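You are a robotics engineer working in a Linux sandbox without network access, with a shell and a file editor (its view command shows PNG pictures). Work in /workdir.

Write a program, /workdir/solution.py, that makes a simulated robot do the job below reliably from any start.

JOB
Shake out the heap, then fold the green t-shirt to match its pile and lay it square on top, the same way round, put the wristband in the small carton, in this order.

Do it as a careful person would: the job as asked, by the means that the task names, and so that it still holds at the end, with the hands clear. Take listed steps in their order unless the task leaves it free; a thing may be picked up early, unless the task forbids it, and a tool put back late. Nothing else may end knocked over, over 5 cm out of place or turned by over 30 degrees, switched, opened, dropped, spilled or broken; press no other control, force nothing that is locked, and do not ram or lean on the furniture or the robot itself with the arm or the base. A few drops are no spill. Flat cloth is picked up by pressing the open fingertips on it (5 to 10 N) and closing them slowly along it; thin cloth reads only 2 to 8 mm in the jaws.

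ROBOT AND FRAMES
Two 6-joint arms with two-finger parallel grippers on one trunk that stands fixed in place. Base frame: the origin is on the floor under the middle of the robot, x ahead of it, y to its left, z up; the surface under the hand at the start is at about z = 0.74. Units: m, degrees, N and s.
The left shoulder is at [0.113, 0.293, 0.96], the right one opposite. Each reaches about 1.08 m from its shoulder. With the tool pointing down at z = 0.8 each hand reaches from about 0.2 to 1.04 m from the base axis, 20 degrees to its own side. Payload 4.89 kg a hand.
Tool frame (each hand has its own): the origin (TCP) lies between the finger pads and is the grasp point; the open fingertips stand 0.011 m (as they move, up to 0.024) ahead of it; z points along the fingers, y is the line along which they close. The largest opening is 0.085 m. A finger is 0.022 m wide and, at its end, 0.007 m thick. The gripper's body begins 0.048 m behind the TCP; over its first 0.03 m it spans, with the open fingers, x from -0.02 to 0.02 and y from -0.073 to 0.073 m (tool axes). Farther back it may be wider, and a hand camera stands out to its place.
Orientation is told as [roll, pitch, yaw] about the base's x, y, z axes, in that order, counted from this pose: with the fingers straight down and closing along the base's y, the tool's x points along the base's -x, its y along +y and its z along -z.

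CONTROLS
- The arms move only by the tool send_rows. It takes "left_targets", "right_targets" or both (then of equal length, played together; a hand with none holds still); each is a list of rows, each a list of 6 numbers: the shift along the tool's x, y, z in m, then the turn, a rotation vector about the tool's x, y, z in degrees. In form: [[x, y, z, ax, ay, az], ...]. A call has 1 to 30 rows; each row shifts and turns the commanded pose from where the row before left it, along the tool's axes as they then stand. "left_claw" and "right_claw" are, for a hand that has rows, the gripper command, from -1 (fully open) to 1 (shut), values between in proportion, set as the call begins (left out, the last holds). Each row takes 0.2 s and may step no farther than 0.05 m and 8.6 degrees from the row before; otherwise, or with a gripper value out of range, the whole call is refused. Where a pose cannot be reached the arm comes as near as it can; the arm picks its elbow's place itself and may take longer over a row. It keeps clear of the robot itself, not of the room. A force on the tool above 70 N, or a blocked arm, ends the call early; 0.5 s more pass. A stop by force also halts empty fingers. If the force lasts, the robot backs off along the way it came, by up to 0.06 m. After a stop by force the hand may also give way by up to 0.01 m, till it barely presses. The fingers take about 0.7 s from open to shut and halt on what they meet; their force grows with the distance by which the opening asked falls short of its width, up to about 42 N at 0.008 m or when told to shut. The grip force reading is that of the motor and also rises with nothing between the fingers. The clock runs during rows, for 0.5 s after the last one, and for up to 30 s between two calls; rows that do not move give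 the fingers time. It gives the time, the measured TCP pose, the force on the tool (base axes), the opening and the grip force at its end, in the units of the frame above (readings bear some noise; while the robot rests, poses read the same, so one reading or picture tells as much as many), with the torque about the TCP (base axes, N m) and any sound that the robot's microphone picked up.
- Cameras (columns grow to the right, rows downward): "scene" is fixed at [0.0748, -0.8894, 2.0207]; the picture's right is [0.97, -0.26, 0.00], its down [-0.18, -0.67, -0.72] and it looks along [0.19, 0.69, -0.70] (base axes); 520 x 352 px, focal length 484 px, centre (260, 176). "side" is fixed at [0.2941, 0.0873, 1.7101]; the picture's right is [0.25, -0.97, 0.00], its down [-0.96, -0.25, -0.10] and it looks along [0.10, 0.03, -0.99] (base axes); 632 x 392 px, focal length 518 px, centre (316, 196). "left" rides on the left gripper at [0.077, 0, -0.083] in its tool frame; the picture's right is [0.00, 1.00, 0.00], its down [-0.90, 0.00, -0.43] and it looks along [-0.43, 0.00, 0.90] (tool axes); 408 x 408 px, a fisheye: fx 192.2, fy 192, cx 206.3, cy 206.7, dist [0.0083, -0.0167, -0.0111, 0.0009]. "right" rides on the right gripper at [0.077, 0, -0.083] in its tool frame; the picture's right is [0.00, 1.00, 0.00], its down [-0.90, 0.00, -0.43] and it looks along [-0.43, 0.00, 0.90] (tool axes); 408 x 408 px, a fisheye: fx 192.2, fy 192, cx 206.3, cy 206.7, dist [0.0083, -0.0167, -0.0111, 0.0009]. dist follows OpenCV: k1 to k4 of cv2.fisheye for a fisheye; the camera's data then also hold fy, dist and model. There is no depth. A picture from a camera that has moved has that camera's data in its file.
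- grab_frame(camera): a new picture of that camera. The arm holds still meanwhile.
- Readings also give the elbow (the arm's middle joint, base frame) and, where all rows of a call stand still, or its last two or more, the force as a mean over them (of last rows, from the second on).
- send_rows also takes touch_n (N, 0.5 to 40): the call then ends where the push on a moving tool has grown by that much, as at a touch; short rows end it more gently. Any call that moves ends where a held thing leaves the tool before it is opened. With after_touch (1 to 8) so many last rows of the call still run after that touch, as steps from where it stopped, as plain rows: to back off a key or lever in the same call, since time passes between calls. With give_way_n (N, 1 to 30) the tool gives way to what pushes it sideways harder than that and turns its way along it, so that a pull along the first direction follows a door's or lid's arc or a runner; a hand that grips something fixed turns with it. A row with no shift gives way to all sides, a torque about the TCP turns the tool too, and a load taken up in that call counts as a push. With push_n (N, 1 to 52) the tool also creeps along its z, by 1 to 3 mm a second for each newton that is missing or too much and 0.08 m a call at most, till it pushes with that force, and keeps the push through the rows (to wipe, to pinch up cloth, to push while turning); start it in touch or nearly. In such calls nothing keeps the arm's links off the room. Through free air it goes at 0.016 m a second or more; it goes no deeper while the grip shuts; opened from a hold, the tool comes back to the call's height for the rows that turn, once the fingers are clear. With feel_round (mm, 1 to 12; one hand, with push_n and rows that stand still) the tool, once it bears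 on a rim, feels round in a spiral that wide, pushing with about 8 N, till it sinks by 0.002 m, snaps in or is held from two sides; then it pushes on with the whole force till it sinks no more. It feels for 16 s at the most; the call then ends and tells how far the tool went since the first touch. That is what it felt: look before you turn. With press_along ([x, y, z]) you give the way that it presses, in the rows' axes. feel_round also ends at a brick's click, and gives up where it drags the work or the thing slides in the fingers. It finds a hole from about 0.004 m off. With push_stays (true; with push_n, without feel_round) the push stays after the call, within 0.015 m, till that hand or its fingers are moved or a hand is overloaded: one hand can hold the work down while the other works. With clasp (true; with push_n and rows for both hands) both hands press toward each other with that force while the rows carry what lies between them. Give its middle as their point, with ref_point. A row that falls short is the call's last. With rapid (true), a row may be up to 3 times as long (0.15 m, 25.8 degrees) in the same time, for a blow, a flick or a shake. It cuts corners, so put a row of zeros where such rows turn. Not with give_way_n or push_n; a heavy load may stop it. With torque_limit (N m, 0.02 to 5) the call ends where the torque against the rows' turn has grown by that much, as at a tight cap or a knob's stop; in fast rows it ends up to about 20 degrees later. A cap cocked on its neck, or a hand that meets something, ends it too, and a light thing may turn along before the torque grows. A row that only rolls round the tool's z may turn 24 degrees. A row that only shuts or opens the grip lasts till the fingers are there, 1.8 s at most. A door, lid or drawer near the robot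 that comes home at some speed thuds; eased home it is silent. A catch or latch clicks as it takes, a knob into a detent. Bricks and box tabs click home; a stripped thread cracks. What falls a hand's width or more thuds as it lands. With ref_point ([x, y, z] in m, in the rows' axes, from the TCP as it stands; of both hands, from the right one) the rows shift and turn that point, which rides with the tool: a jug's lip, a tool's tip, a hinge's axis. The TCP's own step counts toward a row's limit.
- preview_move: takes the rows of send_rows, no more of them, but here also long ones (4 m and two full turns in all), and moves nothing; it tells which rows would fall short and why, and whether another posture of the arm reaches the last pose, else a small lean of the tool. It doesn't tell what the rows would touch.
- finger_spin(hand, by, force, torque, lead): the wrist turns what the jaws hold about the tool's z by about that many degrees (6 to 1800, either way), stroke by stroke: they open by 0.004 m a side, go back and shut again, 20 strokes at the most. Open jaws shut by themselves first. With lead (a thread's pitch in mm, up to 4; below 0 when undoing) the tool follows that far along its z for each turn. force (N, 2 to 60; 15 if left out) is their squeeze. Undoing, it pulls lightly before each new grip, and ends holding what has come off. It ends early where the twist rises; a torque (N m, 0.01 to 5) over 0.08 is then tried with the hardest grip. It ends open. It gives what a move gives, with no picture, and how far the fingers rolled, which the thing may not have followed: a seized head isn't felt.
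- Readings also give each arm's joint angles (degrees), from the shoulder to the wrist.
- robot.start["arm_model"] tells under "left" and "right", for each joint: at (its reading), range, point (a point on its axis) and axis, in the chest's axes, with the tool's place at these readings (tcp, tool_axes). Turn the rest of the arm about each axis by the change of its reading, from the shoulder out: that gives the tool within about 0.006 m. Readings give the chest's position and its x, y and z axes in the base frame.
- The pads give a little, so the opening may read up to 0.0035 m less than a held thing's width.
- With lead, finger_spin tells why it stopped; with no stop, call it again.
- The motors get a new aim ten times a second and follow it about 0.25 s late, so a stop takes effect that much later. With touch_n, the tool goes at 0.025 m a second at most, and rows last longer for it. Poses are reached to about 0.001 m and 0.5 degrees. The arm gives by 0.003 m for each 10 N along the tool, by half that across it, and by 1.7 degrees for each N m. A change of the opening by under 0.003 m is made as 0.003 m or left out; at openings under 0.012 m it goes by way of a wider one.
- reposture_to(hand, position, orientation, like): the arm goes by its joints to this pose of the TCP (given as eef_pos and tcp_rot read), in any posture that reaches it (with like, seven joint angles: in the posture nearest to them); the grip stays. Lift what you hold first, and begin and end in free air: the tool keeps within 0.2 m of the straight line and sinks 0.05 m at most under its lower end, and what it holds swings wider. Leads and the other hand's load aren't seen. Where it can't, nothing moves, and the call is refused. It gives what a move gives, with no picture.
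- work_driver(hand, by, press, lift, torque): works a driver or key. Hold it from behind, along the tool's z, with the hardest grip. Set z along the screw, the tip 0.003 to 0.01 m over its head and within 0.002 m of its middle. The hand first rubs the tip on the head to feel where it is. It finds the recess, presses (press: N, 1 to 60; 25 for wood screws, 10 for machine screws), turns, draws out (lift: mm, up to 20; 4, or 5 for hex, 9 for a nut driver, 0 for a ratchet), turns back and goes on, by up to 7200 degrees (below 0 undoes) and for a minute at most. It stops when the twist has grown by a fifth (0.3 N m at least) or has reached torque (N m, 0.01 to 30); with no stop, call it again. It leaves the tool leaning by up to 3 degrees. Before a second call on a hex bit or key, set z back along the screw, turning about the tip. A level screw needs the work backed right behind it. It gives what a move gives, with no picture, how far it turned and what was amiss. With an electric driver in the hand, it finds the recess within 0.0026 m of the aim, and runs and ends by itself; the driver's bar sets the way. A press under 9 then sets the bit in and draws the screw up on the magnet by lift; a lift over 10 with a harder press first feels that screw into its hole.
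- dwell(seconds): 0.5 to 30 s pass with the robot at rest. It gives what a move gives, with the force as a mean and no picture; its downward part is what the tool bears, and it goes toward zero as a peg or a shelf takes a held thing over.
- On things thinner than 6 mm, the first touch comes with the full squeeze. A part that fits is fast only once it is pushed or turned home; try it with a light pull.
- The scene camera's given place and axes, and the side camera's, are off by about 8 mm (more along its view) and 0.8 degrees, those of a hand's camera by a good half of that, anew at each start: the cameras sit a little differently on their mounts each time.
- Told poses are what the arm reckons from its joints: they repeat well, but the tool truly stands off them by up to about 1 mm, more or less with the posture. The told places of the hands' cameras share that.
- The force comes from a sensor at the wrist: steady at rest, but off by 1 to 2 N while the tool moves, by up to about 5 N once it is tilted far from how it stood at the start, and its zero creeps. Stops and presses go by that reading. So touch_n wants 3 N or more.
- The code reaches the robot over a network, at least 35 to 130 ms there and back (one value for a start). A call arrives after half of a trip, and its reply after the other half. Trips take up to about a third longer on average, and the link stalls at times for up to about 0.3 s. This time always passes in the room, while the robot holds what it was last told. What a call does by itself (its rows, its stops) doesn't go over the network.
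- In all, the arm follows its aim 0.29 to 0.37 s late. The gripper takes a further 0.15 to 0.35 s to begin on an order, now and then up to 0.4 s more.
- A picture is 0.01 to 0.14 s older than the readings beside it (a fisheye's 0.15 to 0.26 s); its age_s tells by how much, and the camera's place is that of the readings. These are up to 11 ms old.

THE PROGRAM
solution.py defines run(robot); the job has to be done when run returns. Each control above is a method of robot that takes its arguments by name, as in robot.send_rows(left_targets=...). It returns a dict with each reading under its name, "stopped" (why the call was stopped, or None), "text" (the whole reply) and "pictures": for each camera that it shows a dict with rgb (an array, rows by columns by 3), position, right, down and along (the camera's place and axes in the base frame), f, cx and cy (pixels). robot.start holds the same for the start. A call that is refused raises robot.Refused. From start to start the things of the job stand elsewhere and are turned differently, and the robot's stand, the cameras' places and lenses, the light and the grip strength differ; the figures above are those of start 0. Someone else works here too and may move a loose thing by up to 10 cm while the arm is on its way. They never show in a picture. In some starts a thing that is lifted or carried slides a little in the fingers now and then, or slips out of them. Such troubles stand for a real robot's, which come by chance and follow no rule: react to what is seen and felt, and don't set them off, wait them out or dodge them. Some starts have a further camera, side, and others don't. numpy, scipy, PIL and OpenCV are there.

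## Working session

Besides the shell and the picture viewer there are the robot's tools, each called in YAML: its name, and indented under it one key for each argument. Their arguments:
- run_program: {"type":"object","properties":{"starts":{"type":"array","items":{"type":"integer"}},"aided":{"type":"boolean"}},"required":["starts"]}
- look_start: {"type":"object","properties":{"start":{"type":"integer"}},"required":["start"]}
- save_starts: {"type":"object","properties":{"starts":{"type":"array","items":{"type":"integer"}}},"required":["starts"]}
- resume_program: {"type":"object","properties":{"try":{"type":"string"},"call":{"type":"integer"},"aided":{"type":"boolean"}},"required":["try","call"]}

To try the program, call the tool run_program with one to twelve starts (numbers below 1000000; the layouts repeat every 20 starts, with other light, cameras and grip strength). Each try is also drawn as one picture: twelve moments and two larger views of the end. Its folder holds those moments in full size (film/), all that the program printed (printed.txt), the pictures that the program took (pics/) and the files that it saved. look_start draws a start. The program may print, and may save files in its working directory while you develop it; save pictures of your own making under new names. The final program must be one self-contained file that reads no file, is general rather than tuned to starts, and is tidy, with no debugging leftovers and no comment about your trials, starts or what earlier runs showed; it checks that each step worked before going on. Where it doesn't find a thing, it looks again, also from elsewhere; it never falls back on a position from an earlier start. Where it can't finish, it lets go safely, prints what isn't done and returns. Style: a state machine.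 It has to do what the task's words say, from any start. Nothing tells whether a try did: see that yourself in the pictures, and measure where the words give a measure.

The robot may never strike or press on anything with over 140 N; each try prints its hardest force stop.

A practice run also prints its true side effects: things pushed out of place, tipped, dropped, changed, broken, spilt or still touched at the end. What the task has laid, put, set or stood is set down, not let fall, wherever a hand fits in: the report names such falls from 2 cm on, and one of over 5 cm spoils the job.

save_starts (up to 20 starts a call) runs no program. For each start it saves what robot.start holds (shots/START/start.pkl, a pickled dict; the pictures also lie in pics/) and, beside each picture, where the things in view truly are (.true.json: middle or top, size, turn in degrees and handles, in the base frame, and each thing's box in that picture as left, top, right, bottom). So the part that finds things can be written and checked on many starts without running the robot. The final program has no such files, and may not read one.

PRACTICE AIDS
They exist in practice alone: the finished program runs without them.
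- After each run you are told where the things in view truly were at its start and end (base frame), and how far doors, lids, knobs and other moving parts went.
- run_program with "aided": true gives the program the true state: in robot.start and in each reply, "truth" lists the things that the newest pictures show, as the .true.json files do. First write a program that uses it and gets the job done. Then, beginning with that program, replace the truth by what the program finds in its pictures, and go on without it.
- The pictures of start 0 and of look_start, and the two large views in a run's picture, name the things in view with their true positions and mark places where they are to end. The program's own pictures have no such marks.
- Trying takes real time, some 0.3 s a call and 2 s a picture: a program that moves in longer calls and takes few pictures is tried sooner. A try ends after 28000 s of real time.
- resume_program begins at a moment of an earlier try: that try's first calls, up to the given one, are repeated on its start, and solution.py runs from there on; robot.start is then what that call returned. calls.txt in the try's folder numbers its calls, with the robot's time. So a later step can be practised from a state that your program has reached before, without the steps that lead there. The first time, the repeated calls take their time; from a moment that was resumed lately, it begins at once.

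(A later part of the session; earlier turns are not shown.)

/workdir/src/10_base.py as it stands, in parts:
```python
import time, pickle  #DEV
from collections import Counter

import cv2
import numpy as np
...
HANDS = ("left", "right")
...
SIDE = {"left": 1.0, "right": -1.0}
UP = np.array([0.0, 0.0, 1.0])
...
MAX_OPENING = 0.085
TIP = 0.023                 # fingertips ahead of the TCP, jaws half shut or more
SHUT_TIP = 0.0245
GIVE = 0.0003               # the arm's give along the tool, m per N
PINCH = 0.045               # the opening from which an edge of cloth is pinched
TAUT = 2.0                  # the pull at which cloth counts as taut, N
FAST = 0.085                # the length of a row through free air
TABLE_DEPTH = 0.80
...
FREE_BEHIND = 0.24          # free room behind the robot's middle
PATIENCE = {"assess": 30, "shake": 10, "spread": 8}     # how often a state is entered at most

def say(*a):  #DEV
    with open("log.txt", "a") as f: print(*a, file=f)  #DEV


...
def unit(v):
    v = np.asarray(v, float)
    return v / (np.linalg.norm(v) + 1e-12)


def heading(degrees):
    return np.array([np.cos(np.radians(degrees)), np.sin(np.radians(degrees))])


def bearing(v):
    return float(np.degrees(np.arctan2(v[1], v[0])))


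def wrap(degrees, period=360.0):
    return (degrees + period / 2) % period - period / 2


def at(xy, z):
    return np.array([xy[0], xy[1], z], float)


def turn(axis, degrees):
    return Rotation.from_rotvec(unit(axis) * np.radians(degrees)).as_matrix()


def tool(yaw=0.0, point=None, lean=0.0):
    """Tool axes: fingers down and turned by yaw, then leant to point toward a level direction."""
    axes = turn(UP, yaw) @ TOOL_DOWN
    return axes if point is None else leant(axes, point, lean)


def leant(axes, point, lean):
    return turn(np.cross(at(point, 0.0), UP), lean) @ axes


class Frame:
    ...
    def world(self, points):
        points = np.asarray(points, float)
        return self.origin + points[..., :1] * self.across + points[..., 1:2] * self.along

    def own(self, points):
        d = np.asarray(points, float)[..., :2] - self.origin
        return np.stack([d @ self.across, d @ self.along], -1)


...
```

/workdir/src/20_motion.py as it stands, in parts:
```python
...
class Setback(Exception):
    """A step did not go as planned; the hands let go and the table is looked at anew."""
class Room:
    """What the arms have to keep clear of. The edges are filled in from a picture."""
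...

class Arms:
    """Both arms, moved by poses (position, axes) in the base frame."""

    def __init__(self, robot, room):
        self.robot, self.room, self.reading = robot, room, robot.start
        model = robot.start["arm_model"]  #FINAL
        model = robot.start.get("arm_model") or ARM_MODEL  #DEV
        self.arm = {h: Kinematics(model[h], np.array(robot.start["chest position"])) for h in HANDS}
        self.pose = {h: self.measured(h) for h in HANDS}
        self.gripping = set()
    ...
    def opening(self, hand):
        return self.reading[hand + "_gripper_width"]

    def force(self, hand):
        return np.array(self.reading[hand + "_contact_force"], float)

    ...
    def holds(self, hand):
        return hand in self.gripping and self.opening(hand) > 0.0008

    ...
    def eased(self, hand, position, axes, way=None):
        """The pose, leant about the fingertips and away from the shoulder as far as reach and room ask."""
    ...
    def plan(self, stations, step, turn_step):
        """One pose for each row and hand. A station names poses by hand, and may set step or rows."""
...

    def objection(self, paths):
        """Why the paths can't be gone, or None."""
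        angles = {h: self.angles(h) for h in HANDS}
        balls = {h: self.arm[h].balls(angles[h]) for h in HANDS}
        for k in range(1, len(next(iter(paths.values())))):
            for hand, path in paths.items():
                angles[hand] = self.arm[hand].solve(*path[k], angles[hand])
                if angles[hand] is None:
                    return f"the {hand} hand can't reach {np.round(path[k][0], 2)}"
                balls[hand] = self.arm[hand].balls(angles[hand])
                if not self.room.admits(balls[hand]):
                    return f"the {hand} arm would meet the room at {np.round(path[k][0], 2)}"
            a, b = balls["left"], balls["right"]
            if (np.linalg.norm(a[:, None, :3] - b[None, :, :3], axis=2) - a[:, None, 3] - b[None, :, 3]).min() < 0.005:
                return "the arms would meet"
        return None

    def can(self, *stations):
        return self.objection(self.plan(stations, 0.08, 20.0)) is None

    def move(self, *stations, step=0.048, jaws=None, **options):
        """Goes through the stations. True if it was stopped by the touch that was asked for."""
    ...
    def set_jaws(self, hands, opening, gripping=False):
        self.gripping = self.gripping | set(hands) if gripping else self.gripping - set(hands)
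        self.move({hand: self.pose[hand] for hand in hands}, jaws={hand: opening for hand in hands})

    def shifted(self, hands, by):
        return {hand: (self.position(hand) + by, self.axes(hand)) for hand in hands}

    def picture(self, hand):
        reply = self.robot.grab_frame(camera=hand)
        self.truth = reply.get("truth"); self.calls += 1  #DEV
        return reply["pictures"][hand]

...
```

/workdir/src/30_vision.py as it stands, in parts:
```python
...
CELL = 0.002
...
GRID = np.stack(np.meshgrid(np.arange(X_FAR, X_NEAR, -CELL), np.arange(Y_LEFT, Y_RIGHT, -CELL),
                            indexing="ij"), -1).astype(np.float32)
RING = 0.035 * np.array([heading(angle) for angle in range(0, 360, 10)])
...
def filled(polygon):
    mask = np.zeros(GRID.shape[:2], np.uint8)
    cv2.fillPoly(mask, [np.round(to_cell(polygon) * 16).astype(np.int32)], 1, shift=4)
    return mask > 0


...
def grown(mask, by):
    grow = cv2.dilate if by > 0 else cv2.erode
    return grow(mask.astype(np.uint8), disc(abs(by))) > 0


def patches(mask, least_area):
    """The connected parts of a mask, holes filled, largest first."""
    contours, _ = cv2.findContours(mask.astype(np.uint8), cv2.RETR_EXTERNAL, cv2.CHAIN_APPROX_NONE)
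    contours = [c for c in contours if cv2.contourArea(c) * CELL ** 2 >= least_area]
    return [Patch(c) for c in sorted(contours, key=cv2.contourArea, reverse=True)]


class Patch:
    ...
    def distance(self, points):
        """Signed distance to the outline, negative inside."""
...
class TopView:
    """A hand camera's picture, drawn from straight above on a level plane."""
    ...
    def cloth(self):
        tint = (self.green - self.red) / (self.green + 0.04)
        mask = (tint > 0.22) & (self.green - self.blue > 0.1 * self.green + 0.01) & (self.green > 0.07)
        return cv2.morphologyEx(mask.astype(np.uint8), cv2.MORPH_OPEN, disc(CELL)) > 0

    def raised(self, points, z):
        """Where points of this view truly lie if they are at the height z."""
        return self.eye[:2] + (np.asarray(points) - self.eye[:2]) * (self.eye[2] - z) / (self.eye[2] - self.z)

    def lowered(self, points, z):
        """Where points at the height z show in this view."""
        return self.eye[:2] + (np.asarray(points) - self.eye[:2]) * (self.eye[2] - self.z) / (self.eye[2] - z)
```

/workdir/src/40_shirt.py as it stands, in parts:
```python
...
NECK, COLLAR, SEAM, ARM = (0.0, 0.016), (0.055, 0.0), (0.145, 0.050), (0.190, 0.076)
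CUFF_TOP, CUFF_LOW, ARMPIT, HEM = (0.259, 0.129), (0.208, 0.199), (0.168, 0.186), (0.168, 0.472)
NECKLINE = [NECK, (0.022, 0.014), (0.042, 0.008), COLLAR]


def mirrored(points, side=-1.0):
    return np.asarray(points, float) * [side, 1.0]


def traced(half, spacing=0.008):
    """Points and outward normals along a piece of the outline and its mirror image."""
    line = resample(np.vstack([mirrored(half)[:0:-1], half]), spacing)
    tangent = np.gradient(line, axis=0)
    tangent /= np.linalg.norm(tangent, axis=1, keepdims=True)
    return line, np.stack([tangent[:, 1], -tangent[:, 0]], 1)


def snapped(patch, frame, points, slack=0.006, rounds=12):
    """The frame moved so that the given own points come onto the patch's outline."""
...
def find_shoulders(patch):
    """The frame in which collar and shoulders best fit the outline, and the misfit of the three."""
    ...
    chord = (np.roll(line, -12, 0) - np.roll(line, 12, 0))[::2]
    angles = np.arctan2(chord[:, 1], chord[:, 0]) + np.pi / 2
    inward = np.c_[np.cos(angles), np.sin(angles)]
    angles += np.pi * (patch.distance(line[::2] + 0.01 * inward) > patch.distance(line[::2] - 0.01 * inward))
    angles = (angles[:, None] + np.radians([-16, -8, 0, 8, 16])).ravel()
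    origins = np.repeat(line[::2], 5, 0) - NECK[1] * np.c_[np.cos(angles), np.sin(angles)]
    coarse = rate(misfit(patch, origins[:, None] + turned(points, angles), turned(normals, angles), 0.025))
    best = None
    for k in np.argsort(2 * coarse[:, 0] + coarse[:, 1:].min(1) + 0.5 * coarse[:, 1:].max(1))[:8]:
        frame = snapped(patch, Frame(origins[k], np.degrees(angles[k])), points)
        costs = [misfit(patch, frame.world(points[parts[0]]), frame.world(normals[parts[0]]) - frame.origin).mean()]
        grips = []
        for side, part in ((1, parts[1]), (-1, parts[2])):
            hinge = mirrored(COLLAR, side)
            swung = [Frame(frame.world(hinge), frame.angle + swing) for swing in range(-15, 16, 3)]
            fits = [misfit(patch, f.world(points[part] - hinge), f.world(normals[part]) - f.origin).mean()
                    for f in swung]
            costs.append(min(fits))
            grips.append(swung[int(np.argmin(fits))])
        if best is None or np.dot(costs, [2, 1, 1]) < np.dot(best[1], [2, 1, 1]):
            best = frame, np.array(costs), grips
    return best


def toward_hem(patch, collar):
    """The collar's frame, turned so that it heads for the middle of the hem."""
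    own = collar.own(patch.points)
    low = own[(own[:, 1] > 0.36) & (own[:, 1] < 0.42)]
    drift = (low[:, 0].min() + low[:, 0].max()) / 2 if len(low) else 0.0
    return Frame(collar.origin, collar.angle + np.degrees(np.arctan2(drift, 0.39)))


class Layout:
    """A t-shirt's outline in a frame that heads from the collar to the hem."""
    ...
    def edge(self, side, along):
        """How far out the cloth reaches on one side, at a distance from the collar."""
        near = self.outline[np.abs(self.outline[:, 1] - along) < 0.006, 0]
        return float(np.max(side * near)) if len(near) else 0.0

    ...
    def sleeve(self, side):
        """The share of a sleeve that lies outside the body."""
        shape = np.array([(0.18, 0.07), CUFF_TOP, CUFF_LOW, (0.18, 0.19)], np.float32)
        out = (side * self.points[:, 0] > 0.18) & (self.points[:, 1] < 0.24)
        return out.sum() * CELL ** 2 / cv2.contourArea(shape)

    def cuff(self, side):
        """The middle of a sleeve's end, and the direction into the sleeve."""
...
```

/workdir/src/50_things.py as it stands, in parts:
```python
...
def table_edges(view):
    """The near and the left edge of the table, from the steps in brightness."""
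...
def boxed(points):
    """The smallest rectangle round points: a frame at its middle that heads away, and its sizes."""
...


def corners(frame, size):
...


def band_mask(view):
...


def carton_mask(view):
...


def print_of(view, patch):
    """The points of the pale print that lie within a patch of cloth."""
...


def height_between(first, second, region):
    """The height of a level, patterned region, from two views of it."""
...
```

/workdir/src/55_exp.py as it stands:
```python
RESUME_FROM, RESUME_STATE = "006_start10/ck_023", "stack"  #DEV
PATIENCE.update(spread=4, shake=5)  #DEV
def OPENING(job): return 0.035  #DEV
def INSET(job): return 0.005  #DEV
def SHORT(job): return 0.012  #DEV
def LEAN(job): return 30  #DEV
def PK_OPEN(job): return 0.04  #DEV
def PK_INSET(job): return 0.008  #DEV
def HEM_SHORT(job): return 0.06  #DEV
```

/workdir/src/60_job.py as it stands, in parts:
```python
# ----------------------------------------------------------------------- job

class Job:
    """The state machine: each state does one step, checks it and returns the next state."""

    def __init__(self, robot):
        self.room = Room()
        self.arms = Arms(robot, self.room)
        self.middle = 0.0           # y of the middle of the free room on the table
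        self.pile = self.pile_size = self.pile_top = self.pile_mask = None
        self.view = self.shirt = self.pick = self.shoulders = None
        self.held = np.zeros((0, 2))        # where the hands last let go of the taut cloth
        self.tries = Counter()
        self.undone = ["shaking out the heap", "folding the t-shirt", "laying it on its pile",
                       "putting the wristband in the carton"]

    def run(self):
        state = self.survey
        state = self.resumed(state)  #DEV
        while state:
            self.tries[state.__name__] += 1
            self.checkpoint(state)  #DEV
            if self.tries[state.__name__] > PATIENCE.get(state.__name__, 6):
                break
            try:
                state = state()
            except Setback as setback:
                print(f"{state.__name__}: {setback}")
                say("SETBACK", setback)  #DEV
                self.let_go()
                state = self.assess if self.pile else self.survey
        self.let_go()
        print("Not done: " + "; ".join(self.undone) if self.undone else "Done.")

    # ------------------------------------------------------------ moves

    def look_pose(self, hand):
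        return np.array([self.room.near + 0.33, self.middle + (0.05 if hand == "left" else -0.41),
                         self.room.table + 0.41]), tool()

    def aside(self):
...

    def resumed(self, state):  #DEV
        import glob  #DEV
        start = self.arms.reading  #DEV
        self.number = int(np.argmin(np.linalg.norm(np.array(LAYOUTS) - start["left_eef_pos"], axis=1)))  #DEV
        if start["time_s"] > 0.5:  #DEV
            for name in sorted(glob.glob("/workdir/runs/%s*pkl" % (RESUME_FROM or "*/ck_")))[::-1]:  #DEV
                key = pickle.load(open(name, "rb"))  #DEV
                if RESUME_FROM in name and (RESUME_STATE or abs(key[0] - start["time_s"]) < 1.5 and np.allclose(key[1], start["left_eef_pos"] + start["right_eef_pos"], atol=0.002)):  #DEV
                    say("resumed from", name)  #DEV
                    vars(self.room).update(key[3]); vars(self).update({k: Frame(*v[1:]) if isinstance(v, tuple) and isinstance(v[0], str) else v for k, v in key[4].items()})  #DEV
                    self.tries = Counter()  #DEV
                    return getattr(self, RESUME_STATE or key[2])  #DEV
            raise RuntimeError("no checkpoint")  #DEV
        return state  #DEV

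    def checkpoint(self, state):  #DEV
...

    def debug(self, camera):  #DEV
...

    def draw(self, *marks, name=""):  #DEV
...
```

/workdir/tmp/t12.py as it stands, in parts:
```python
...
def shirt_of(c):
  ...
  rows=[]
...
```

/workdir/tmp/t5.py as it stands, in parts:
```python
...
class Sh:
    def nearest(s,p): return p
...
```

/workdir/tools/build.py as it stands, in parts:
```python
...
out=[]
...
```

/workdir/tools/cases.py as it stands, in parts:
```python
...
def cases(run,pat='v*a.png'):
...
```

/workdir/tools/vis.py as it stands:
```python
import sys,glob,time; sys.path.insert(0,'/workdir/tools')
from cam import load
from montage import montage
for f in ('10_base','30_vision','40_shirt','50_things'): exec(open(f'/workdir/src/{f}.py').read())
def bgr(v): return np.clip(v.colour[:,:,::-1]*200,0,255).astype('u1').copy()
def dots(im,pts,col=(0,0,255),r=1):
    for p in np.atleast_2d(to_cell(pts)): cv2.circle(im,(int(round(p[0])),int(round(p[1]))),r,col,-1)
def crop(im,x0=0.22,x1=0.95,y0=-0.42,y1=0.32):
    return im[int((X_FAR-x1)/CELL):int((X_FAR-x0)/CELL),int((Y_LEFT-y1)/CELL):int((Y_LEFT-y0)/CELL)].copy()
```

```bash
cd /workdir && cp -r src tmp/src_ctx2 && python - <<'E'
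p='src/60_job.py'; s=open(p).read()
dev=s[s.index("    def resumed(self, state):  #DEV"):]
new='''# ----------------------------------------------------------------------- job

class Job:
    """The state machine: each state does one step, checks it and returns the next state."""

    def __init__(self, robot):
        self.room = Room()
        self.arms = Arms(robot, self.room)
        self.middle = 0.0                   # y of the middle of the free room on the table
        self.things = np.zeros((0, 2))      # outlines that the fingers keep away from
        self.held = np.zeros((0, 2))        # where the hands last let go of the taut cloth
        self.pile = self.pile_size = self.pile_top = None
        self.view = self.shirt = self.layout = self.shoulders = self.pick = self.carton = None
        self.twist, self.sides = {}, []
        self.tries, self.setbacks = Counter(), 0
        self.steps_done = 0

    def run(self):
        state = self.survey
        state = self.resumed(state)  #DEV
        while state:
            self.tries[state.__name__] += 1
            self.checkpoint(state)  #DEV
            if self.tries[state.__name__] > PATIENCE.get(state.__name__, 8):
                break
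            try:
                state = state()
            except Setback as setback:
                print(f"{state.__name__}: {setback}")
                say("SETBACK", setback)  #DEV
                self.setbacks += 1
                self.let_go()
                state = self.survey if self.pile_top is None else self.assess if self.steps_done < 3 else self.take_band
        self.let_go()
        print("Not done: " + "; ".join(STEPS[self.steps_done:]) if STEPS[self.steps_done:] else "Done.")

    # ------------------------------------------------------------ moves

    def look_pose(self, hand):
        return np.array([self.room.near + 0.33, self.middle + (0.05 if hand == "left" else -0.41),
                         self.room.table + 0.41]), tool()

    def aside(self):
        """Where the left hand waits while the right one works in the middle."""
        return np.array([self.room.near + 0.28, self.middle + 0.33, self.room.table + 0.36]), tool()

    def withdraw(self, *hands):
        """Takes the hands up and to where their cameras overlook the table."""
        arms = self.arms
        clear = {h: arms.eased(h, at(arms.position(h), max(arms.position(h)[2], self.room.table + 0.15)), arms.axes(h))
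                 for h in hands}
        arms.move(clear, {h: self.look_pose(h) for h in hands}, step=FAST)

    def let_go(self):
        """Sets down what the hands hold and takes them clear, as far as that can be done."""
        arms = self.arms
        holding = [hand for hand in HANDS if arms.holds(hand)]
        if holding:
            with suppress(Setback):
                for height, touch in ((0.12, {}), (0.035, {"touch_n": 6.0})):
                    arms.move({hand: arms.eased(hand, at(arms.position(hand), min(arms.position(hand)[2], self.room.table + height)),
                                                arms.axes(hand)) for hand in holding}, **touch)
        if arms.gripping:
            with suppress(Setback):
                widest = max(arms.opening(hand) for hand in arms.gripping)
                arms.set_jaws(list(arms.gripping), min(max(PINCH, widest + 0.012), MAX_OPENING))
        for hands in (HANDS, HANDS[:1], HANDS[1:], HANDS[:1]):
            if any(np.linalg.norm(arms.position(h) - self.look_pose(h)[0]) > 0.01 for h in hands):
                with suppress(Setback):
                    self.withdraw(*hands)

    def pinch_poses(self, grips, yaws, inset=0.010, height=0.0):
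        """A grip is a point of the cloth's edge and the direction into the cloth; the jaws close along it."""
        return {hand: self.arms.eased(hand, at(point + inset * inward, self.room.table + height + TIP),
                                      tool(yaws[hand] + wrap(bearing(inward) - 90 - yaws[hand], 180)))
                for hand, (point, inward) in grips.items()}

    def pinch(self, grips, yaws, opening=PINCH, inset=0.010, height=0.0):
        """Pinches edges of the cloth, and tries once more, further in, with a hand that stays empty."""
        arms = self.arms
        for attempt in range(2):
            poses = self.pinch_poses(grips, yaws, inset + 0.01 * attempt, height - 0.001 * attempt)
            arms.move(*descent(poses, 0.04 if attempt else 0.11), jaws={hand: opening for hand in grips})
            arms.set_jaws(grips, 0.0, gripping=True)
            grips = {hand: grip for hand, grip in grips.items() if not arms.holds(hand)}
            if not grips:
                return
            arms.move(arms.shifted(grips, 0.04 * UP))
        raise Setback("the cloth was missed")

    def check_grip(self, *hands):
        if not all(self.arms.holds(hand) for hand in hands):
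            raise Setback("it slipped out of the fingers")

    def release(self, *hands):
        self.check_grip(*hands)
        self.arms.set_jaws(hands, PINCH)
        self.withdraw(*hands)

    def abreast(self, centre, z, angle, span, lean=0.0):
        """Both hands on a level line that runs from the right one to the left one at that angle."""
        half = heading(angle) * span / 2
        return {hand: self.arms.eased(hand, at(centre + SIDE[hand] * half, z),
                                      tool(angle - self.twist[hand], heading(angle - 90), lean)) for hand in HANDS}

    def stretch(self, centre, z, angle, span, longest):
        """Parts the hands till the cloth between them is taut, and gives their distance."""
        arms = self.arms
        while span < longest:
            span += 0.015
            arms.move(self.abreast(centre, z, angle, span))
            self.check_grip(*HANDS)
            if (arms.force("right") - arms.force("left"))[:2] @ heading(angle) > 2 * TAUT:
                break
        return span

    def arc(self, starts, targets, way, lean, height):
        """The stations that carry pinched edges over the cloth to their targets, which lie toward way."""
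        stations = []
        for share, rise, tilt in ((0.12, 0.4, 0.0), (0.4, 0.8, 0.3), (0.65, 0.7, 0.7), (0.9, 0.25, 1.0), (1.0, 0.0, 1.0)):
            stations.append({})
            for hand, (start, axes) in starts.items():
                path = targets[hand] - start[:2]
                skew = wrap(bearing(axes[:, 1]) - bearing(way), 180)
                axes = leant(turn(UP, -2 * skew * share) @ axes, -way, tilt * lean)
                tip = at(start[:2] + share * path, self.room.table + height + rise * np.linalg.norm(path) / 2)
                stations[-1][hand] = self.arms.eased(hand, tip - TIP * axes[:, 2], axes)
        return stations

    def turn_over(self, targets, way, lean, height):
        """Lays the pinched edges down at their targets and slips off them."""
        arms = self.arms
        arms.move(*self.arc(arms.pose, targets, way, lean, height), step=0.035)
        self.check_grip(*HANDS)
        arms.set_jaws(HANDS, 0.02)
        arms.move(*({hand: arms.eased(hand, *pose) for hand, pose in arms.shifted(HANDS, by).items()}
                    for by in (at(0.03 * way, 0.015), at(0.04 * way, 0.08))), step=0.03)
        self.withdraw(*HANDS)

    def shake_and_draw(self):
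        """Shakes what the right hand holds and draws it out along the table, to find its lowest end."""
        arms, room = self.arms, self.room
        self.held, self.steps_done = np.zeros((0, 2)), 0
        top = np.array([0.55, 0.0, room.table + 0.55])
        stations = [{"right": arms.eased("right", *arms.shifted(["right"], 0.15 * UP)["right"])},
                    {"right": (top, tool()), "step": FAST}, {"rows": 1}]
        for drop in (0.1, 0.0) * 2:
            stations += [{"right": (top - drop * UP, tool()), "step": 0.12}, {"rows": 1}]
        arms.move(*stations)
        self.check_grip("right")
        end = np.array([room.near + 0.47, self.middle - 0.41, room.table + 0.05])
        arms.move({"right": (end, tool()), "left": self.look_pose("left")})
        self.check_grip("right")
        shirt = self.find_shirt()
        point = shirt.outline[np.argmax(np.linalg.norm(shirt.outline - end[:2], axis=1))]
        self.pick = point, unit(shirt.inward(point) + unit(end[:2] - point))
        say("line", np.linalg.norm(point - end[:2]).round(3))  #DEV
        if np.linalg.norm(point - end[:2]) > 0.41:
            return self.pull_apart
        self.release("right")
        return self.shake

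    # ------------------------------------------------------------ looks

    def look(self, hand="left", height=0.003):
        self.view = TopView(self.arms.picture(hand), self.room.table + height)
        return self.view

    def on_table(self):
        return (GRID[..., 0] > self.room.near + 0.006) & (GRID[..., 1] < self.room.left - 0.006)

    def find_pile(self):
        """Looks for the pile from above, and keeps a frame at its middle that heads toward the collar."""
        view = self.look("right", (self.pile_top or self.room.table + 0.04) - self.room.table)
        for patch in sorted(patches(view.cloth(), 0.03), key=lambda patch: patch.centre[1]):
            frame, size = boxed(patch.outline)
            if patch.area > 0.82 * np.prod(size) and max(size) < 0.29 and patch.centre[1] < self.middle - 0.2:
                self.pile, self.pile_size = frame, size
                say("pile", frame.origin.round(3), round(frame.angle, 1), size.round(3), [(t["centre"], t["yaw"] + 90) for t in self.arms.truth or [] if t["name"].startswith("folded")])  #DEV
                return True
        return False

    def find_shirt(self, hand="left", height=0.003):
        """The largest piece of cloth in a camera's view that is not the pile."""
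        view = self.look(hand, height)
        rim = corners(self.pile, self.pile_size + 0.012)
        hull = cv2.convexHull(np.vstack([rim, view.lowered(rim, self.pile_top)]).astype(np.float32))[:, 0]
        found = patches(grown(grown(view.cloth() & ~filled(hull), -0.004), 0.004), 0.008)
        self.shirt = found[0] if found else None
        self.draw()  #DEV
        if not found:
            raise Setback("the t-shirt is not in view")
        return self.shirt

    def find_thing(self, mask_of, least_area, name):
        """A thing in the left camera's view, as the hull of its outline at half its height."""
        view = self.look("left", 0.025)
        found = patches(grown(grown(mask_of(view) & self.on_table(), -0.002), 0.002), least_area)
        if not found:
            raise Setback(f"the {name} is not in view")
        hull = cv2.convexHull(found[0].outline.astype(np.float32))[:, 0]
        self.shirt = None; self.draw(hull, name=name)  #DEV
        say(name, patches(filled(hull), 0)[0].centre.round(3), boxed(hull)[1].round(3), round(boxed(hull)[0].angle), [t.get("centre") for t in self.arms.truth or [] if name in t["name"]])  #DEV
        return patches(filled(hull), 0)[0]

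    def height_at(self, hand, point, expected):
        """Feels for the height of what lies under a point."""
        arms = self.arms
        arms.move({hand: (at(point, expected + TIP + 0.03), tool())}, step=FAST, jaws={hand: 0.0})
        if not arms.move({hand: (at(point, expected + TIP - 0.03), tool())}, step=0.003, touch_n=4.0):
            raise Setback("nothing was felt")
        return arms.position(hand)[2] - SHUT_TIP + GIVE * arms.force(hand)[2]

    def clearance(self, points):
        """How far points lie from the pile, the other things and the table's near edge."""
        from_pile = (np.abs(self.pile.own(points)) - self.pile_size / 2).max(1)
        from_things = np.linalg.norm(points[:, None] - self.things, axis=2).min(1)
        return np.minimum.reduce([from_pile, from_things, points[:, 0] - self.room.near + 0.02])

    # ------------------------------------------------------------ states

    def survey(self):
        """Finds the table, the pile and the free room between it and the other things."""
        arms, room = self.arms, self.room
        self.middle = (0.0, -0.06, 0.06)[(self.tries["survey"] - 1) % 3] - 0.04
        arms.move({h: self.look_pose(h) for h in HANDS}, step=FAST, jaws={h: MAX_OPENING for h in HANDS})
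        view = self.look()
        room.near, room.left = table_edges(view)
        room.far = room.near + TABLE_DEPTH
        things = patches((band_mask(view) | carton_mask(view)) & self.on_table(), 0.001)
        if not things or not self.find_pile():
            return self.survey
        self.things = np.vstack([view.raised(thing.outline[::4], room.table + 0.05) for thing in things])
        self.middle = (self.things[:, 1].min() + corners(self.pile, self.pile_size)[:, 1].max()) / 2
        above = self.view
        arms.move(arms.shifted(["right"], [0.0, 0.17, 0.0]), step=FAST)
        top = height_between(above, self.look("right", 0.04), corners(self.pile, 0.8 * self.pile_size))
        room.table = self.height_at("right", [room.near + 0.48, self.middle - 0.15], room.table)
        self.pile_top = top
        self.withdraw(*HANDS)
        say("room", vars(room), "middle", self.middle, "left", self.things[:, 1].min(), "pile top", top)  #DEV
        return self.assess

    def assess(self):
        """Looks how the t-shirt lies and chooses the next step toward having it flat."""
        self.steps_done = min(self.steps_done, 1)
        try:
            shirt = self.find_shirt()
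        except Setback:
            return self.unstack
        frame, costs, hinges = find_shoulders(shirt)
        face_up = len(print_of(self.view, shirt)) * CELL ** 2 > 0.0004
        self.draw(frame.world(traced(NECKLINE + [SEAM])[0]), print_of(self.view, shirt)[::20].reshape(-1, 2), name="a")  #DEV
        say("assess area %.3f" % shirt.area, "costs", costs.round(2), round(costs @ SHOULDER_WEIGHTS, 2), frame.origin.round(3), round(frame.angle), "face_up", face_up)  #DEV
        if shirt.area < 0.06 or costs @ SHOULDER_WEIGHTS > 1.45 or self.setbacks > 1:
            return self.shake
        self.shoulders = frame, hinges, face_up
        self.layout = layout = Layout(shirt, toward_hem(shirt, frame))
        widths = [layout.edge(1, along) + layout.edge(-1, along) for along in (0.24, 0.34, 0.44)]
        lengths = [layout.end(across) for across in (-0.14, 0.0, 0.14)]
        sleeves = [layout.sleeve(side) for side in (1, -1)]
        say("flat?", np.round(widths, 3), np.round(lengths, 3), np.round(sleeves, 2))  #DEV
        if face_up or abs(frame.angle) > 20 or min(widths) < 0.31 or min(lengths) < 0.45 or min(sleeves) < 0.5:
            return self.spread
        self.sides, self.steps_done = [1, -1], 1
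        return self.fold_side

    def shake(self):
        """Takes the heap by a far, sharp end that was not held last, and shakes it out."""
        arms, shirt = self.arms, self.shirt
        arms.move({"left": self.aside()}, step=FAST)
        reach = np.linalg.norm(shirt.outline - shirt.centre, axis=1)
        sharp = np.array([np.mean(shirt.distance(point + RING) > 0) for point in shirt.outline])
        fresh = np.linalg.norm(shirt.outline[:, None] - self.held, axis=2).min(1, initial=1.0) > 0.12
        merit = reach + 0.15 * sharp + fresh + 2 * (self.clearance(shirt.outline) > 0.04)
        for _ in range(6):
            point = shirt.outline[np.argmax(merit)]
            grip = {"right": (point, shirt.inward(point))}
            if arms.can(*descent(self.pinch_poses(grip, {"right": 0.0}), 0.11)):
                break
            merit[np.linalg.norm(shirt.outline - point, axis=1) < 0.06] -= 5
        self.held = np.vstack([self.held, point])
        self.pinch(grip, {"right": 0.0})
        self.setbacks = 0
        return self.shake_and_draw()

    def unstack(self):
        """Takes a t-shirt that does not lie well on the pile off again, to begin anew."""
        self.arms.move({"left": self.aside()}, step=FAST)
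        self.pinch({"right": (self.pile.world([0.0, -0.04]), self.pile.along)}, {"right": -60.0},
                   height=self.pile_top - self.room.table + 0.005)
        return self.shake_and_draw()

    def pull_apart(self):
        """Takes the end that hung lowest in the other hand, and lays the cloth down taut."""
        arms, room = self.arms, self.room
        self.pinch({"left": self.pick}, {"left": 0.0})
        self.twist = {"left": 90.0, "right": 90.0}
        span = np.linalg.norm(arms.position("left") - arms.position("right"))
        y, high = self.middle - 0.03, room.table + 0.42
        centre = np.array([room.near + 0.20, y])
        arms.move(arms.shifted(HANDS, 0.15 * UP), self.abreast(centre, high, 90, span + 0.01))
        span = self.stretch(centre, high, 90, span + 0.01, 0.58)
        arms.move(self.abreast([room.near + 0.12, y], high - 0.04, 90, span), {"rows": 1},
                  self.abreast([room.near + 0.45, y], room.table + 0.07, 90, span),
                  self.abreast([room.near + 0.51, y], room.table + 0.035, 90, span))
        self.held = np.array([arms.position(hand)[:2] for hand in HANDS])
        self.release(*HANDS)
        return self.assess

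    def spread(self):
        """Takes the t-shirt by its shoulders, shakes it and lays it out on its face, the collar near.

        Where the hands would have to cross for that, it is laid crosswise, to be taken anew."""
        arms, room = self.arms, self.room
        frame, hinges, face_up = self.shoulders
        grips = [(self.shirt.nearest(hinge.world(mirrored(np.subtract(SEAM, COLLAR), side))), hinge.along)
                 for side, hinge in zip((1, -1), hinges)][::-1 if face_up else 1]
        line, angle = 90 + wrap(bearing(grips[0][0] - grips[1][0]) - 90), 90
        if abs(line - 90) > 108:
            grips.reverse()
            line = 90 + wrap(line + 90)
            angle = 180 if line > 90 else 0
        self.twist = {"left": 180 if min(line, angle) > 30 else 0, "right": 0 if max(line, angle) < 150 else 180}
        self.pinch(dict(zip(HANDS, grips)), {hand: line - self.twist[hand] for hand in HANDS})
        self.held = np.zeros((0, 2))
        span = np.linalg.norm(arms.position("left") - arms.position("right")) - 0.01
        lifted = arms.shifted(HANDS, 0.12 * UP)
        if angle != 90:
            x = max(room.near + 0.25, 0.48)
            arms.move(lifted, self.abreast([x, self.middle + 0.12], room.table + 0.36, angle, span),
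                      self.abreast([x, self.middle - 0.13], room.table + 0.06, angle, span + 0.01),
                      self.abreast([x, self.middle - 0.18], room.table + 0.035, angle, span + 0.01))
        else:
            centre, high = np.array([room.near + 0.33, self.middle]), room.table + 0.5
            arms.move(lifted, self.abreast(centre, high - 0.2, (line + 90) / 2, span), self.abreast(centre, high, 90, span))
            span = self.stretch(centre, high, 90, span, span + 0.08)
            say("span", round(span, 3))  #DEV
            stations = []
            for swing in (0.05, -0.05, 0.05, 0.0):
                stations += [dict(self.abreast(centre + [swing, 0], high - abs(swing), 90, span), step=0.13), {"rows": 1}]
            arms.move(*stations, {"rows": 3})
            self.check_grip(*HANDS)
            self.debug("scene")  #DEV
            arms.move(self.abreast([room.near + 0.42, self.middle], high - 0.02, 90, span, 40),
                      self.abreast([room.near + 0.61, self.middle], room.table + 0.46, 90, span, 52),
                      self.abreast([room.near + 0.16, self.middle], room.table + 0.07, 90, span, 10),
                      self.abreast([room.near + 0.10, self.middle], room.table + 0.033, 90, span))
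        self.release(*HANDS)
        self.setbacks = 0
        return self.assess

    def fold_side(self):
        """Folds one side in, by its sleeve and its corner of the hem."""
        layout, side = self.layout, self.sides.pop(0)
        frame, half = layout.frame, self.pile_size[0] / 2
        along = layout.end(side * 0.14) - 0.02
        ends = [layout.cuff(side), (frame.world([side * layout.edge(side, along), along]), -side * frame.across)]
        self.draw(np.array([ends[0][0], ends[1][0]]), name="g")  #DEV
        way, yaws = -side * frame.across, dict.fromkeys(HANDS, 0.0)
        for hands in (HANDS, HANDS[::-1]):
            grips = dict(zip(hands, ends))
            targets = {hand: frame.world(frame.own(point) * [-1, 1] + [side * (2 * half + SHORT(self)), 0])
                       for hand, (point, _) in grips.items()}
            poses = self.pinch_poses(grips, yaws, 0.005)
            if self.arms.can(*descent(poses, 0.11), *self.arc(poses, targets, way, 30, 0.012)):
                break
        self.pinch(grips, yaws, opening=0.035, inset=0.005)
        self.turn_over(targets, way, 30, 0.012)
        shirt = self.find_shirt()
        unmoved = layout.outline[side * layout.outline[:, 0] < half - 0.03]
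        self.layout = layout = Layout(shirt, snapped(shirt, frame, unmoved[::3]))
        crease = np.array([layout.edge(side, along) for along in np.arange(0.07, 0.45, 0.02)])
        say("moved", (layout.frame.origin - frame.origin).round(3), round(layout.frame.angle - frame.angle, 1), "crease", (1000 * crease).round().astype(int).tolist())  #DEV
        if np.abs(crease - half).max() > 0.025:
            raise Setback("the side is not folded straight")
        return self.fold_side if self.sides else self.fold_hem

    def fold_hem(self):
        """Folds the hem up to the shoulders."""
        shirt = self.find_shirt()
        frame, size = boxed(shirt.outline)
        layout = Layout(shirt, frame)
        say("strip", frame.origin.round(3), round(frame.angle, 1), size.round(3), round(shirt.area / np.prod(size), 3))  #DEV
        across = {hand: SIDE[hand] * GRIP_SPAN / 2 for hand in HANDS}
        self.pinch({hand: (frame.world([across[hand], layout.end(across[hand])]), -frame.along) for hand in HANDS},
                   {hand: -90 * SIDE[hand] for hand in HANDS}, height=0.001)
        self.turn_over({hand: frame.world([across[hand], HEM_SHORT(self) - size[1] / 2]) for hand in HANDS},
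                       -frame.along, 25, 0.018)
        return self.stack

    def stack(self):
        """Takes the folded t-shirt by its fold and draws it onto the pile, so that its front comes up."""
        arms, room = self.arms, self.room
        if not self.find_pile():
            raise Setback("the pile is not in view")
        arms.move({"left": self.aside(), "right": (at([room.near + 0.25, self.middle], room.table + 0.36), tool())}, step=FAST)
        shirt = self.find_shirt("right", 0.016)
        frame, size = boxed(shirt.outline)
        self.draw(corners(frame, size), name="p")  #DEV
        say("package", frame.origin.round(3), round(frame.angle, 1), size.round(3), round(shirt.area / np.prod(size), 3))  #DEV
        if np.abs(size - self.pile_size).max() > 0.03 or shirt.area < 0.85 * np.prod(size):
            raise Setback("the t-shirt is not folded square")
        self.steps_done = 2
        layout, length = Layout(shirt, frame), size[1]
        across = {hand: SIDE[hand] * GRIP_SPAN / 2 for hand in HANDS}
        self.pinch({hand: (frame.world([across[hand], layout.end(across[hand])]), -frame.along) for hand in HANDS},
                   {hand: -90 * SIDE[hand] for hand in HANDS}, opening=0.04, inset=0.008, height=0.002)

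        def holding(place, along, z, splay=20.0, lean=0.0):
            poses = {}
            for hand in HANDS:
                axes = leant(tool(place.angle - 90 * SIDE[hand], -place.along, lean), -place.across, splay * (hand == "left"))
                poses[hand] = arms.eased(hand, at(place.world([across[hand], along]), z) - TIP * axes[:, 2], axes, -place.across)
            return poses

        pile, top, end = self.pile, self.pile_top, 0.022 - length / 2
        arms.move(holding(frame, length / 2 - 0.03, room.table + 0.06, 0), holding(frame, 0.02, room.table + length - 0.03, 10),
                  holding(frame, 0.04, top + length + 0.01), holding(pile, length / 2 + 0.03, top + length + 0.01), {"rows": 3})
        self.check_grip(*HANDS)
        for hand in HANDS: self.debug(hand)  #DEV
        for lean in range(5, 36, 5):
            laying = [holding(pile, length / 2 + 0.01, top + length - 0.035), holding(pile, 0.0, top + length / 2),
                      holding(pile, end + 0.03, top + 0.045, 25, lean - 5), holding(pile, end, top + 0.016, 25, lean)]
            leaving = [holding(pile, end - 0.005, top + 0.045, 25, lean + 5), holding(pile, end + 0.01, top + 0.09, 25, lean + 5),
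                       holding(pile, 0.0, top + 0.15)]
            if arms.can(*laying, *leaving, margin=0.02):
                break
        say("lean", lean)  #DEV
        arms.move(*laying, step=0.03)
        self.check_grip(*HANDS)
        for hand in HANDS: self.debug(hand)  #DEV
        arms.set_jaws(HANDS, 0.028)
        arms.move(*leaving, step=0.025)
        self.withdraw(*HANDS)
        return self.inspect

    def inspect(self):
        """Checks from above that the t-shirt lies square on the pile, front up."""
        view = self.look("right", self.pile_top - self.room.table + 0.012)
        self.shirt = stack = min(patches(view.cloth(), 0.03), key=lambda patch: np.linalg.norm(patch.centre - self.pile.origin))
        outline, printed = self.pile.own(stack.outline), self.pile.own(print_of(view, stack))
        self.draw(corners(self.pile, self.pile_size), print_of(view, stack)[::20].reshape(-1, 2), name="i")  #DEV
        beyond = np.r_[outline.max(0), -outline.min(0)] - np.tile(self.pile_size / 2, 2)
        say("beyond l f r n", beyond.round(3), "print", len(printed), printed.mean(0).round(3) if len(printed) else "", [(t["centre"], t["yaw"] + 90) for t in self.arms.truth or [] if t["name"].startswith("folded")])  #DEV
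        if beyond.max() > 0.03 or len(printed) * CELL ** 2 < 0.001 or np.abs(printed.mean(0)).max() > 0.035:
            return self.unstack
        self.steps_done = 3
        return self.take_band

    def overlook(self):
        """Looks for the carton and the wristband, from a different place at each try."""
        position, axes = self.aside()
        shift = ([0, 0, 0], [0.08, -0.08, 0.05], [-0.04, -0.2, 0.05])[(self.tries["take_band"] - 1) % 3]
        self.arms.move({"left": (position + shift, axes)}, step=FAST, jaws={"left": MAX_OPENING})
        return self.find_thing(carton_mask, 0.004, "carton"), self.find_thing(band_mask, 0.0008, "wristband")

    def take_band(self):
        """Takes the wristband from above, with the fingers on the sides that are clear of the carton."""
        arms, room = self.arms, self.room
        self.carton, band = self.overlook()
        place = band.centre
        for _ in range(4):
            yaw = max(range(-90, 91, 15), key=lambda yaw: min(0.04, *np.abs(self.carton.distance(
                place + 0.05 * np.outer([1, -1], heading(yaw + 90))))) - 1e-4 * abs(yaw))
            arms.move({"left": (at(place, room.table + 0.13), tool(yaw))}, step=FAST)
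            aimed, place = place, self.find_thing(band_mask, 0.0008, "wristband").centre
            if np.linalg.norm(place - aimed) < 0.012:
                break
        arms.move({"left": (at(place, room.table + 0.08), tool(yaw))})
        if arms.move({"left": (at(place, room.table + 0.03), tool(yaw))}, step=0.005, touch_n=6.0):
            raise Setback("a finger came down on something")
        arms.set_jaws(["left"], 0.0, gripping=True)
        arms.move(arms.shifted(["left"], 0.1 * UP))
        self.check_grip("left")
        return self.put_band

    def put_band(self):
        """Sets the wristband down in the middle of the carton."""
        arms, room = self.arms, self.room
        frame, size = boxed(self.carton.outline)
        for _ in range(4):
            arms.move({"left": (at(frame.origin + [0.07, 0.0], room.table + 0.2), tool())})
            self.check_grip("left")
            aimed, (frame, size) = frame.origin, boxed(self.find_thing(carton_mask, 0.004, "carton").outline)
            if np.linalg.norm(frame.origin - aimed) < 0.02:
                break
        axes = tool(frame.angle if size[0] > size[1] else wrap(frame.angle + 90, 180))
        arms.move({"left": (at(frame.origin, room.table + 0.115), axes)})
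        arms.move({"left": (at(frame.origin, room.table + 0.026), axes)}, step=0.005, touch_n=4.0)
        if arms.position("left")[2] > room.table + 0.068:
            arms.move(arms.shifted(["left"], 0.06 * UP))
            return self.put_band
        arms.set_jaws(["left"], min(arms.opening("left") + 0.012, MAX_OPENING))
        arms.move(arms.shifted(["left"], 0.14 * UP))
        carton, band = self.overlook()
        if carton.distance(band.centre[None])[0] > -0.015:
            return self.take_band
        self.steps_done = 4
        return None

'''
open(p,'w').write(new+dev)

p='src/10_base.py'; s=open(p).read()
s=s.replace("from collections import Counter\n","from collections import Counter\nfrom contextlib import suppress\n")
s=s.replace('''PATIENCE = {"assess": 30, "shake": 10, "spread": 8}     # how often a state is entered at most''',
'''GRIP_SPAN = 0.15            # between the hands, at an end of the narrow, folded t-shirt
PATIENCE = {"assess": 40, "shake": 16, "pull_apart": 16, "spread": 16, "fold_side": 12}  # else 8 entries a state
STEPS = ("shaking out the heap", "folding the t-shirt", "laying it on its pile", "putting the wristband in the carton")''')
open(p,'w').write(s)

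p='src/20_motion.py'; s=open(p).read()
s=s.replace('''class Arms:
''','''def descent(poses, height):
    """The stations that come down to poses from that far above them, slowly at the end."""
    return [dict({hand: (position + above * UP, axes) for hand, (position, axes) in poses.items()}, step=step)
            for above, step in ((height, FAST), (0.02, 0.048), (0.0, 0.01))]


class Arms:
''')
s=s.replace("def objection(self, paths):","def objection(self, paths, margin=0.005):").replace(".min() < 0.005:",".min() < margin:")
s=s.replace('''    def can(self, *stations):
        return self.objection(self.plan(stations, 0.08, 20.0)) is None''','''    def can(self, *stations, margin=0.005):
        return self.objection(self.plan(stations, 0.05, 12.0), margin) is None''')
open(p,'w').write(s)

p='src/40_shirt.py'; s=open(p).read()
s=s.replace("NECKLINE = [NECK, (0.022, 0.014), (0.042, 0.008), COLLAR]\n","NECKLINE = [NECK, (0.022, 0.014), (0.042, 0.008), COLLAR]\nSHOULDER_WEIGHTS = np.array([3.0, 1.0, 1.0])     # of the misfits of the neckline and the two shoulders\n")
s=s.replace("np.dot(costs, [2, 1, 1]) < np.dot(best[1], [2, 1, 1])","costs @ SHOULDER_WEIGHTS < best[1] @ SHOULDER_WEIGHTS").replace("coarse[:, 1:].max(1))[:8]:","coarse[:, 1:].max(1))[:16]:")
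open(p,'w').write(s)
open('src/55_exp.py','w').write('''RESUME_FROM, RESUME_STATE = "", None  #DEV
PATIENCE.update(spread=5, shake=5, stack=1, unstack=0, fold_side=4)  #DEV
def SHORT(job): return 0.014  #DEV
def HEM_SHORT(job): return 0.05  #DEV
''')
E
python tools/build.py; python tmp/t12.py 005 | head -32
```

```text
1135 lines
6 44 0.141 [0.07 0.59 0.4 ] 0.012 OK
6 32 0.109 [0.08 0.39 0.44] 0.007 OK
0 64 0.144 [0.1  0.24 0.26] 0.012 OK
11 32 0.131 [0.1  0.39 0.18] 0.008 OK
15 78 0.142 [0.11 0.49 0.18] 0.009 OK
5 48 0.133 [0.12 0.11 0.23] 0.006 OK
5 51 0.133 [0.12 0.15 0.24] 0.006 OK
5 54 0.133 [0.12 0.14 0.23] 0.006 OK
7 84 0.13 [0.15 0.18 0.28] 0.001 OK
15 66 0.095 [0.16 0.48 0.54] 0.007 OK
7 78 0.111 [0.17 0.26 0.2 ] 0.006 OK
11 78 0.101 [0.18 0.88 0.57] 0.195 
10 70 0.165 [0.18 0.32 0.26] 0.007 OK
0 52 0.105 [0.19 0.26 0.5 ] 0.01 OK
15 60 0.099 [0.19 0.25 0.23] 0.01 OK
1 55 0.102 [0.2  0.81 0.38] 0.21 
5 42 0.122 [0.21 0.18 0.17] 0.006 OK
11 95 0.091 [0.21 0.05 0.7 ] 0.013 OK
10 26 0.101 [0.22 0.47 0.91] 0.172 
1 25 0.096 [0.22 0.45 0.9 ] 0.21 
7 62 0.101 [0.23 0.3  0.7 ] 0.18 
6 26 0.125 [0.23 0.24 0.34] 0.007 OK
11 26 0.126 [0.24 0.37 0.39] 0.107 
1 40 0.105 [0.26 0.79 0.41] 0.207 
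10 42 0.104 [0.26 0.15 0.11] 0.002 OK
4 26 0.08 [0.27 0.77 0.47] 0.135 
0 27 0.092 [0.29 0.44 0.88] 0.213 
11 47 0.148 [0.3  0.59 0.82] 0.197 
7 56 0.121 [0.3  0.34 0.32] 0.098 
15 41 0.105 [0.3  0.39 0.87] 0.161 
11 62 0.055 [0.31 0.28 0.79] 0.172 
0 45 0.123 [0.32 0.29 0.37] 0.096 
```

```bash
cd /workdir && cat > tmp/t13.py <<'E'
exec(open('/workdir/tmp/t12.py').read().split("if __name__")[0])
import pickle
data=[]
for run in sys.argv[1:]:
  for c in cases(run):
    view,sh=shirt_of(c)
    if sh.area<0.05: continue
    data.append((c,sh,print_of(view,sh)))
def ev(name,W):
    rows=[]
    for c,sh,pr in data:
        fr,costs,h=find_shoulders(sh)
        err=np.linalg.norm(fr.world(NECK)-c['truth']['neck'][:2])
        rows.append((round(costs@W,2),c['start'],c['call'],costs.round(2).tolist(),err<0.025))
    rows.sort(); print(name,' '.join('%s%.2f(%d/%d)'%('+' if r[-1] else '-',r[0],r[1],r[2]) for r in rows[:30]))
    return rows
ev('base',SHOULDER_WEIGHTS)
for cap,ang in ((0.012,40),(0.02,40),(0.02,30),(0.012,60)):
  def misfit(patch, world, normals, cap=cap):
    if cap==0.025:
        outward = (patch.distance(world + 0.005 * normals) - patch.distance(world - 0.005 * normals)) / 0.01
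        return np.minimum(np.abs(patch.distance(world)) / cap + np.clip(0.9 - outward, 0, 2), 1.0)
    t=normals[...,::-1]*[-1,1]
    a=[(patch.distance(world + 0.004 * d) - patch.distance(world - 0.004 * d)) for d in (t,normals)]
    return np.minimum(np.abs(patch.distance(world)) / cap + np.abs(np.degrees(np.arctan2(*a)))/ang, 1.0)
  for W in ([3,1,1],[5,1,1]):
    SHOULDER_WEIGHTS=np.array(W,float); r=ev(f'{cap} {ang} {W}',SHOULDER_WEIGHTS)
E
python tmp/t13.py 005
```

```text
base +0.71(5/48) +0.75(5/54) +0.76(5/51) +0.80(0/64) +0.88(11/32) +0.90(7/84) +0.96(7/78) +0.98(5/42) +1.00(15/78) +1.03(10/42) +1.05(15/60) +1.08(6/32) +1.12(10/70) +1.19(6/44) +1.28(6/26) +1.29(10/58) +1.33(0/52) +1.38(11/95) +1.48(15/66) -1.49(11/26) -1.58(7/56) -1.62(0/45) -1.67(7/62) -1.78(1/55) -1.85(4/57) -1.86(3/45) -1.96(1/40) -1.98(4/41) -1.98(11/78) -2.00(11/62)
0.012 40 [3, 1, 1] +1.31(5/48) +1.43(5/51) +1.50(0/64) +1.50(5/54) +1.58(7/84) +1.65(15/78) +1.73(7/78) +1.74(11/32) +1.78(6/44) +1.81(6/32) +1.83(5/42) +1.85(10/42) +1.85(15/60) +1.89(10/70) +2.21(10/58) +2.24(11/95) +2.26(0/52) +2.27(15/66) +2.34(6/26) +2.41(11/26) -2.60(7/56) -2.66(1/55) -2.68(0/45) -2.74(10/26) -2.75(7/62) -2.81(1/40) -2.87(1/25) +2.95(3/45) -2.95(11/62) -2.99(11/78)
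0.012 40 [5, 1, 1] +1.78(5/48) +1.93(5/51) +1.95(0/64) +2.05(5/54) +2.09(7/84) +2.11(15/78) +2.14(6/44) +2.19(6/32) +2.27(11/32) +2.40(7/78) +2.55(15/60) +2.58(10/70) +2.63(5/42) +2.68(10/42) +2.90(15/66) +3.02(0/52) +3.06(11/95) +3.21(6/26) +3.29(10/58) +3.33(11/26) -3.48(1/55) -3.49(10/26) -3.64(7/56) -3.72(1/25) -3.73(7/62) -3.74(0/45) -3.74(1/40) -3.83(11/78) -3.97(0/27) -4.02(3/27)
0.02 40 [3, 1, 1] +1.04(5/48) +1.13(5/51) +1.21(5/54) +1.22(7/84) +1.31(0/64) +1.36(7/78) +1.43(11/32) +1.43(15/78) +1.44(15/60) +1.45(5/42) +1.50(10/70) +1.53(10/42) +1.61(6/32) +1.65(6/44) +1.73(10/58) +1.94(6/26) +1.94(11/95) +1.95(0/52) +2.03(15/66) +2.08(11/26) +2.15(0/45) -2.24(7/56) -2.36(1/55) +2.41(3/45) -2.45(10/26) -2.48(1/40) -2.48(7/62) -2.51(1/25) -2.64(11/62) -2.71(0/27)
0.02 40 [5, 1, 1] +1.40(5/48) +1.54(5/51) +1.61(7/84) +1.65(5/54) +1.69(0/64) +1.80(15/78) +1.88(11/32) +1.90(7/78) +1.93(6/32) +1.96(6/44) +2.00(15/60) +2.09(5/42) +2.10(10/70) +2.26(10/42) +2.55(15/66) +2.56(0/52) +2.58(10/58) +2.59(11/95) +2.67(6/26) +2.85(11/26) -3.08(1/55) -3.13(10/26) -3.16(7/56) -3.20(0/45) -3.25(1/25) -3.31(1/40) -3.32(7/62) +3.50(3/45) -3.51(11/78) -3.58(0/27)
0.02 30 [3, 1, 1] +1.24(5/48) +1.35(5/51) +1.45(7/84) +1.46(5/54) +1.53(0/64) +1.62(7/78) +1.63(15/78) +1.70(15/60) +1.71(5/42) +1.71(10/70) +1.71(11/32) +1.74(10/42) +1.81(6/44) +1.83(6/32) +1.99(10/58) +2.20(6/26) +2.22(0/52) +2.22(11/95) +2.27(15/66) +2.34(11/26) +2.40(0/45) -2.58(7/56) -2.60(1/55) -2.64(10/26) +2.68(3/45) -2.72(1/40) -2.77(1/25) -2.81(7/62) -2.87(11/62) -2.98(3/27)
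0.02 30 [5, 1, 1] +1.68(5/48) +1.85(5/51) +1.91(7/84) +2.01(0/64) +2.01(5/54) +2.09(15/78) +2.20(6/44) +2.22(6/32) +2.25(11/32) +2.28(7/78) +2.36(15/60) +2.39(10/70) +2.46(5/42) +2.56(10/42) +2.89(15/66) +2.94(10/58) +2.95(0/52) +3.01(11/95) +3.04(6/26) +3.21(11/26) -3.39(10/26) -3.44(1/55) +3.56(0/45) -3.62(1/25) -3.65(7/56) -3.66(1/40) -3.83(7/62) +3.85(3/45) -3.90(11/78) -3.98(0/27)
0.012 60 [3, 1, 1] +1.11(5/48) +1.20(5/51) +1.25(5/54) +1.27(0/64) +1.36(7/84) +1.43(15/78) +1.47(7/78) +1.47(11/32) +1.53(5/42) +1.58(6/32) +1.58(15/60) +1.60(6/44) +1.62(10/42) +1.66(10/70) +1.92(10/58) +1.97(0/52) +1.98(11/95) +2.02(15/66) +2.04(6/26) +2.16(11/26) -2.29(7/56) -2.37(0/45) -2.42(1/55) -2.43(7/62) -2.53(10/26) -2.58(1/40) -2.62(1/25) -2.67(11/62) -2.69(3/45) -2.70(11/78)
0.012 60 [5, 1, 1] +1.50(5/48) +1.62(5/51) +1.63(0/64) +1.69(5/54) +1.79(7/84) +1.81(15/78) +1.88(11/32) +1.89(6/32) +1.89(6/44) +2.02(7/78) +2.18(15/60) +2.19(5/42) +2.27(10/70) +2.39(10/42) +2.55(15/66) +2.60(0/52) +2.67(11/95) +2.80(6/26) +2.87(10/58) +2.97(11/26) -3.13(1/55) -3.19(7/56) -3.20(10/26) -3.25(7/62) -3.29(0/45) -3.35(1/25) -3.39(11/78) -3.40(1/40) -3.60(0/27) -3.65(11/62)
```

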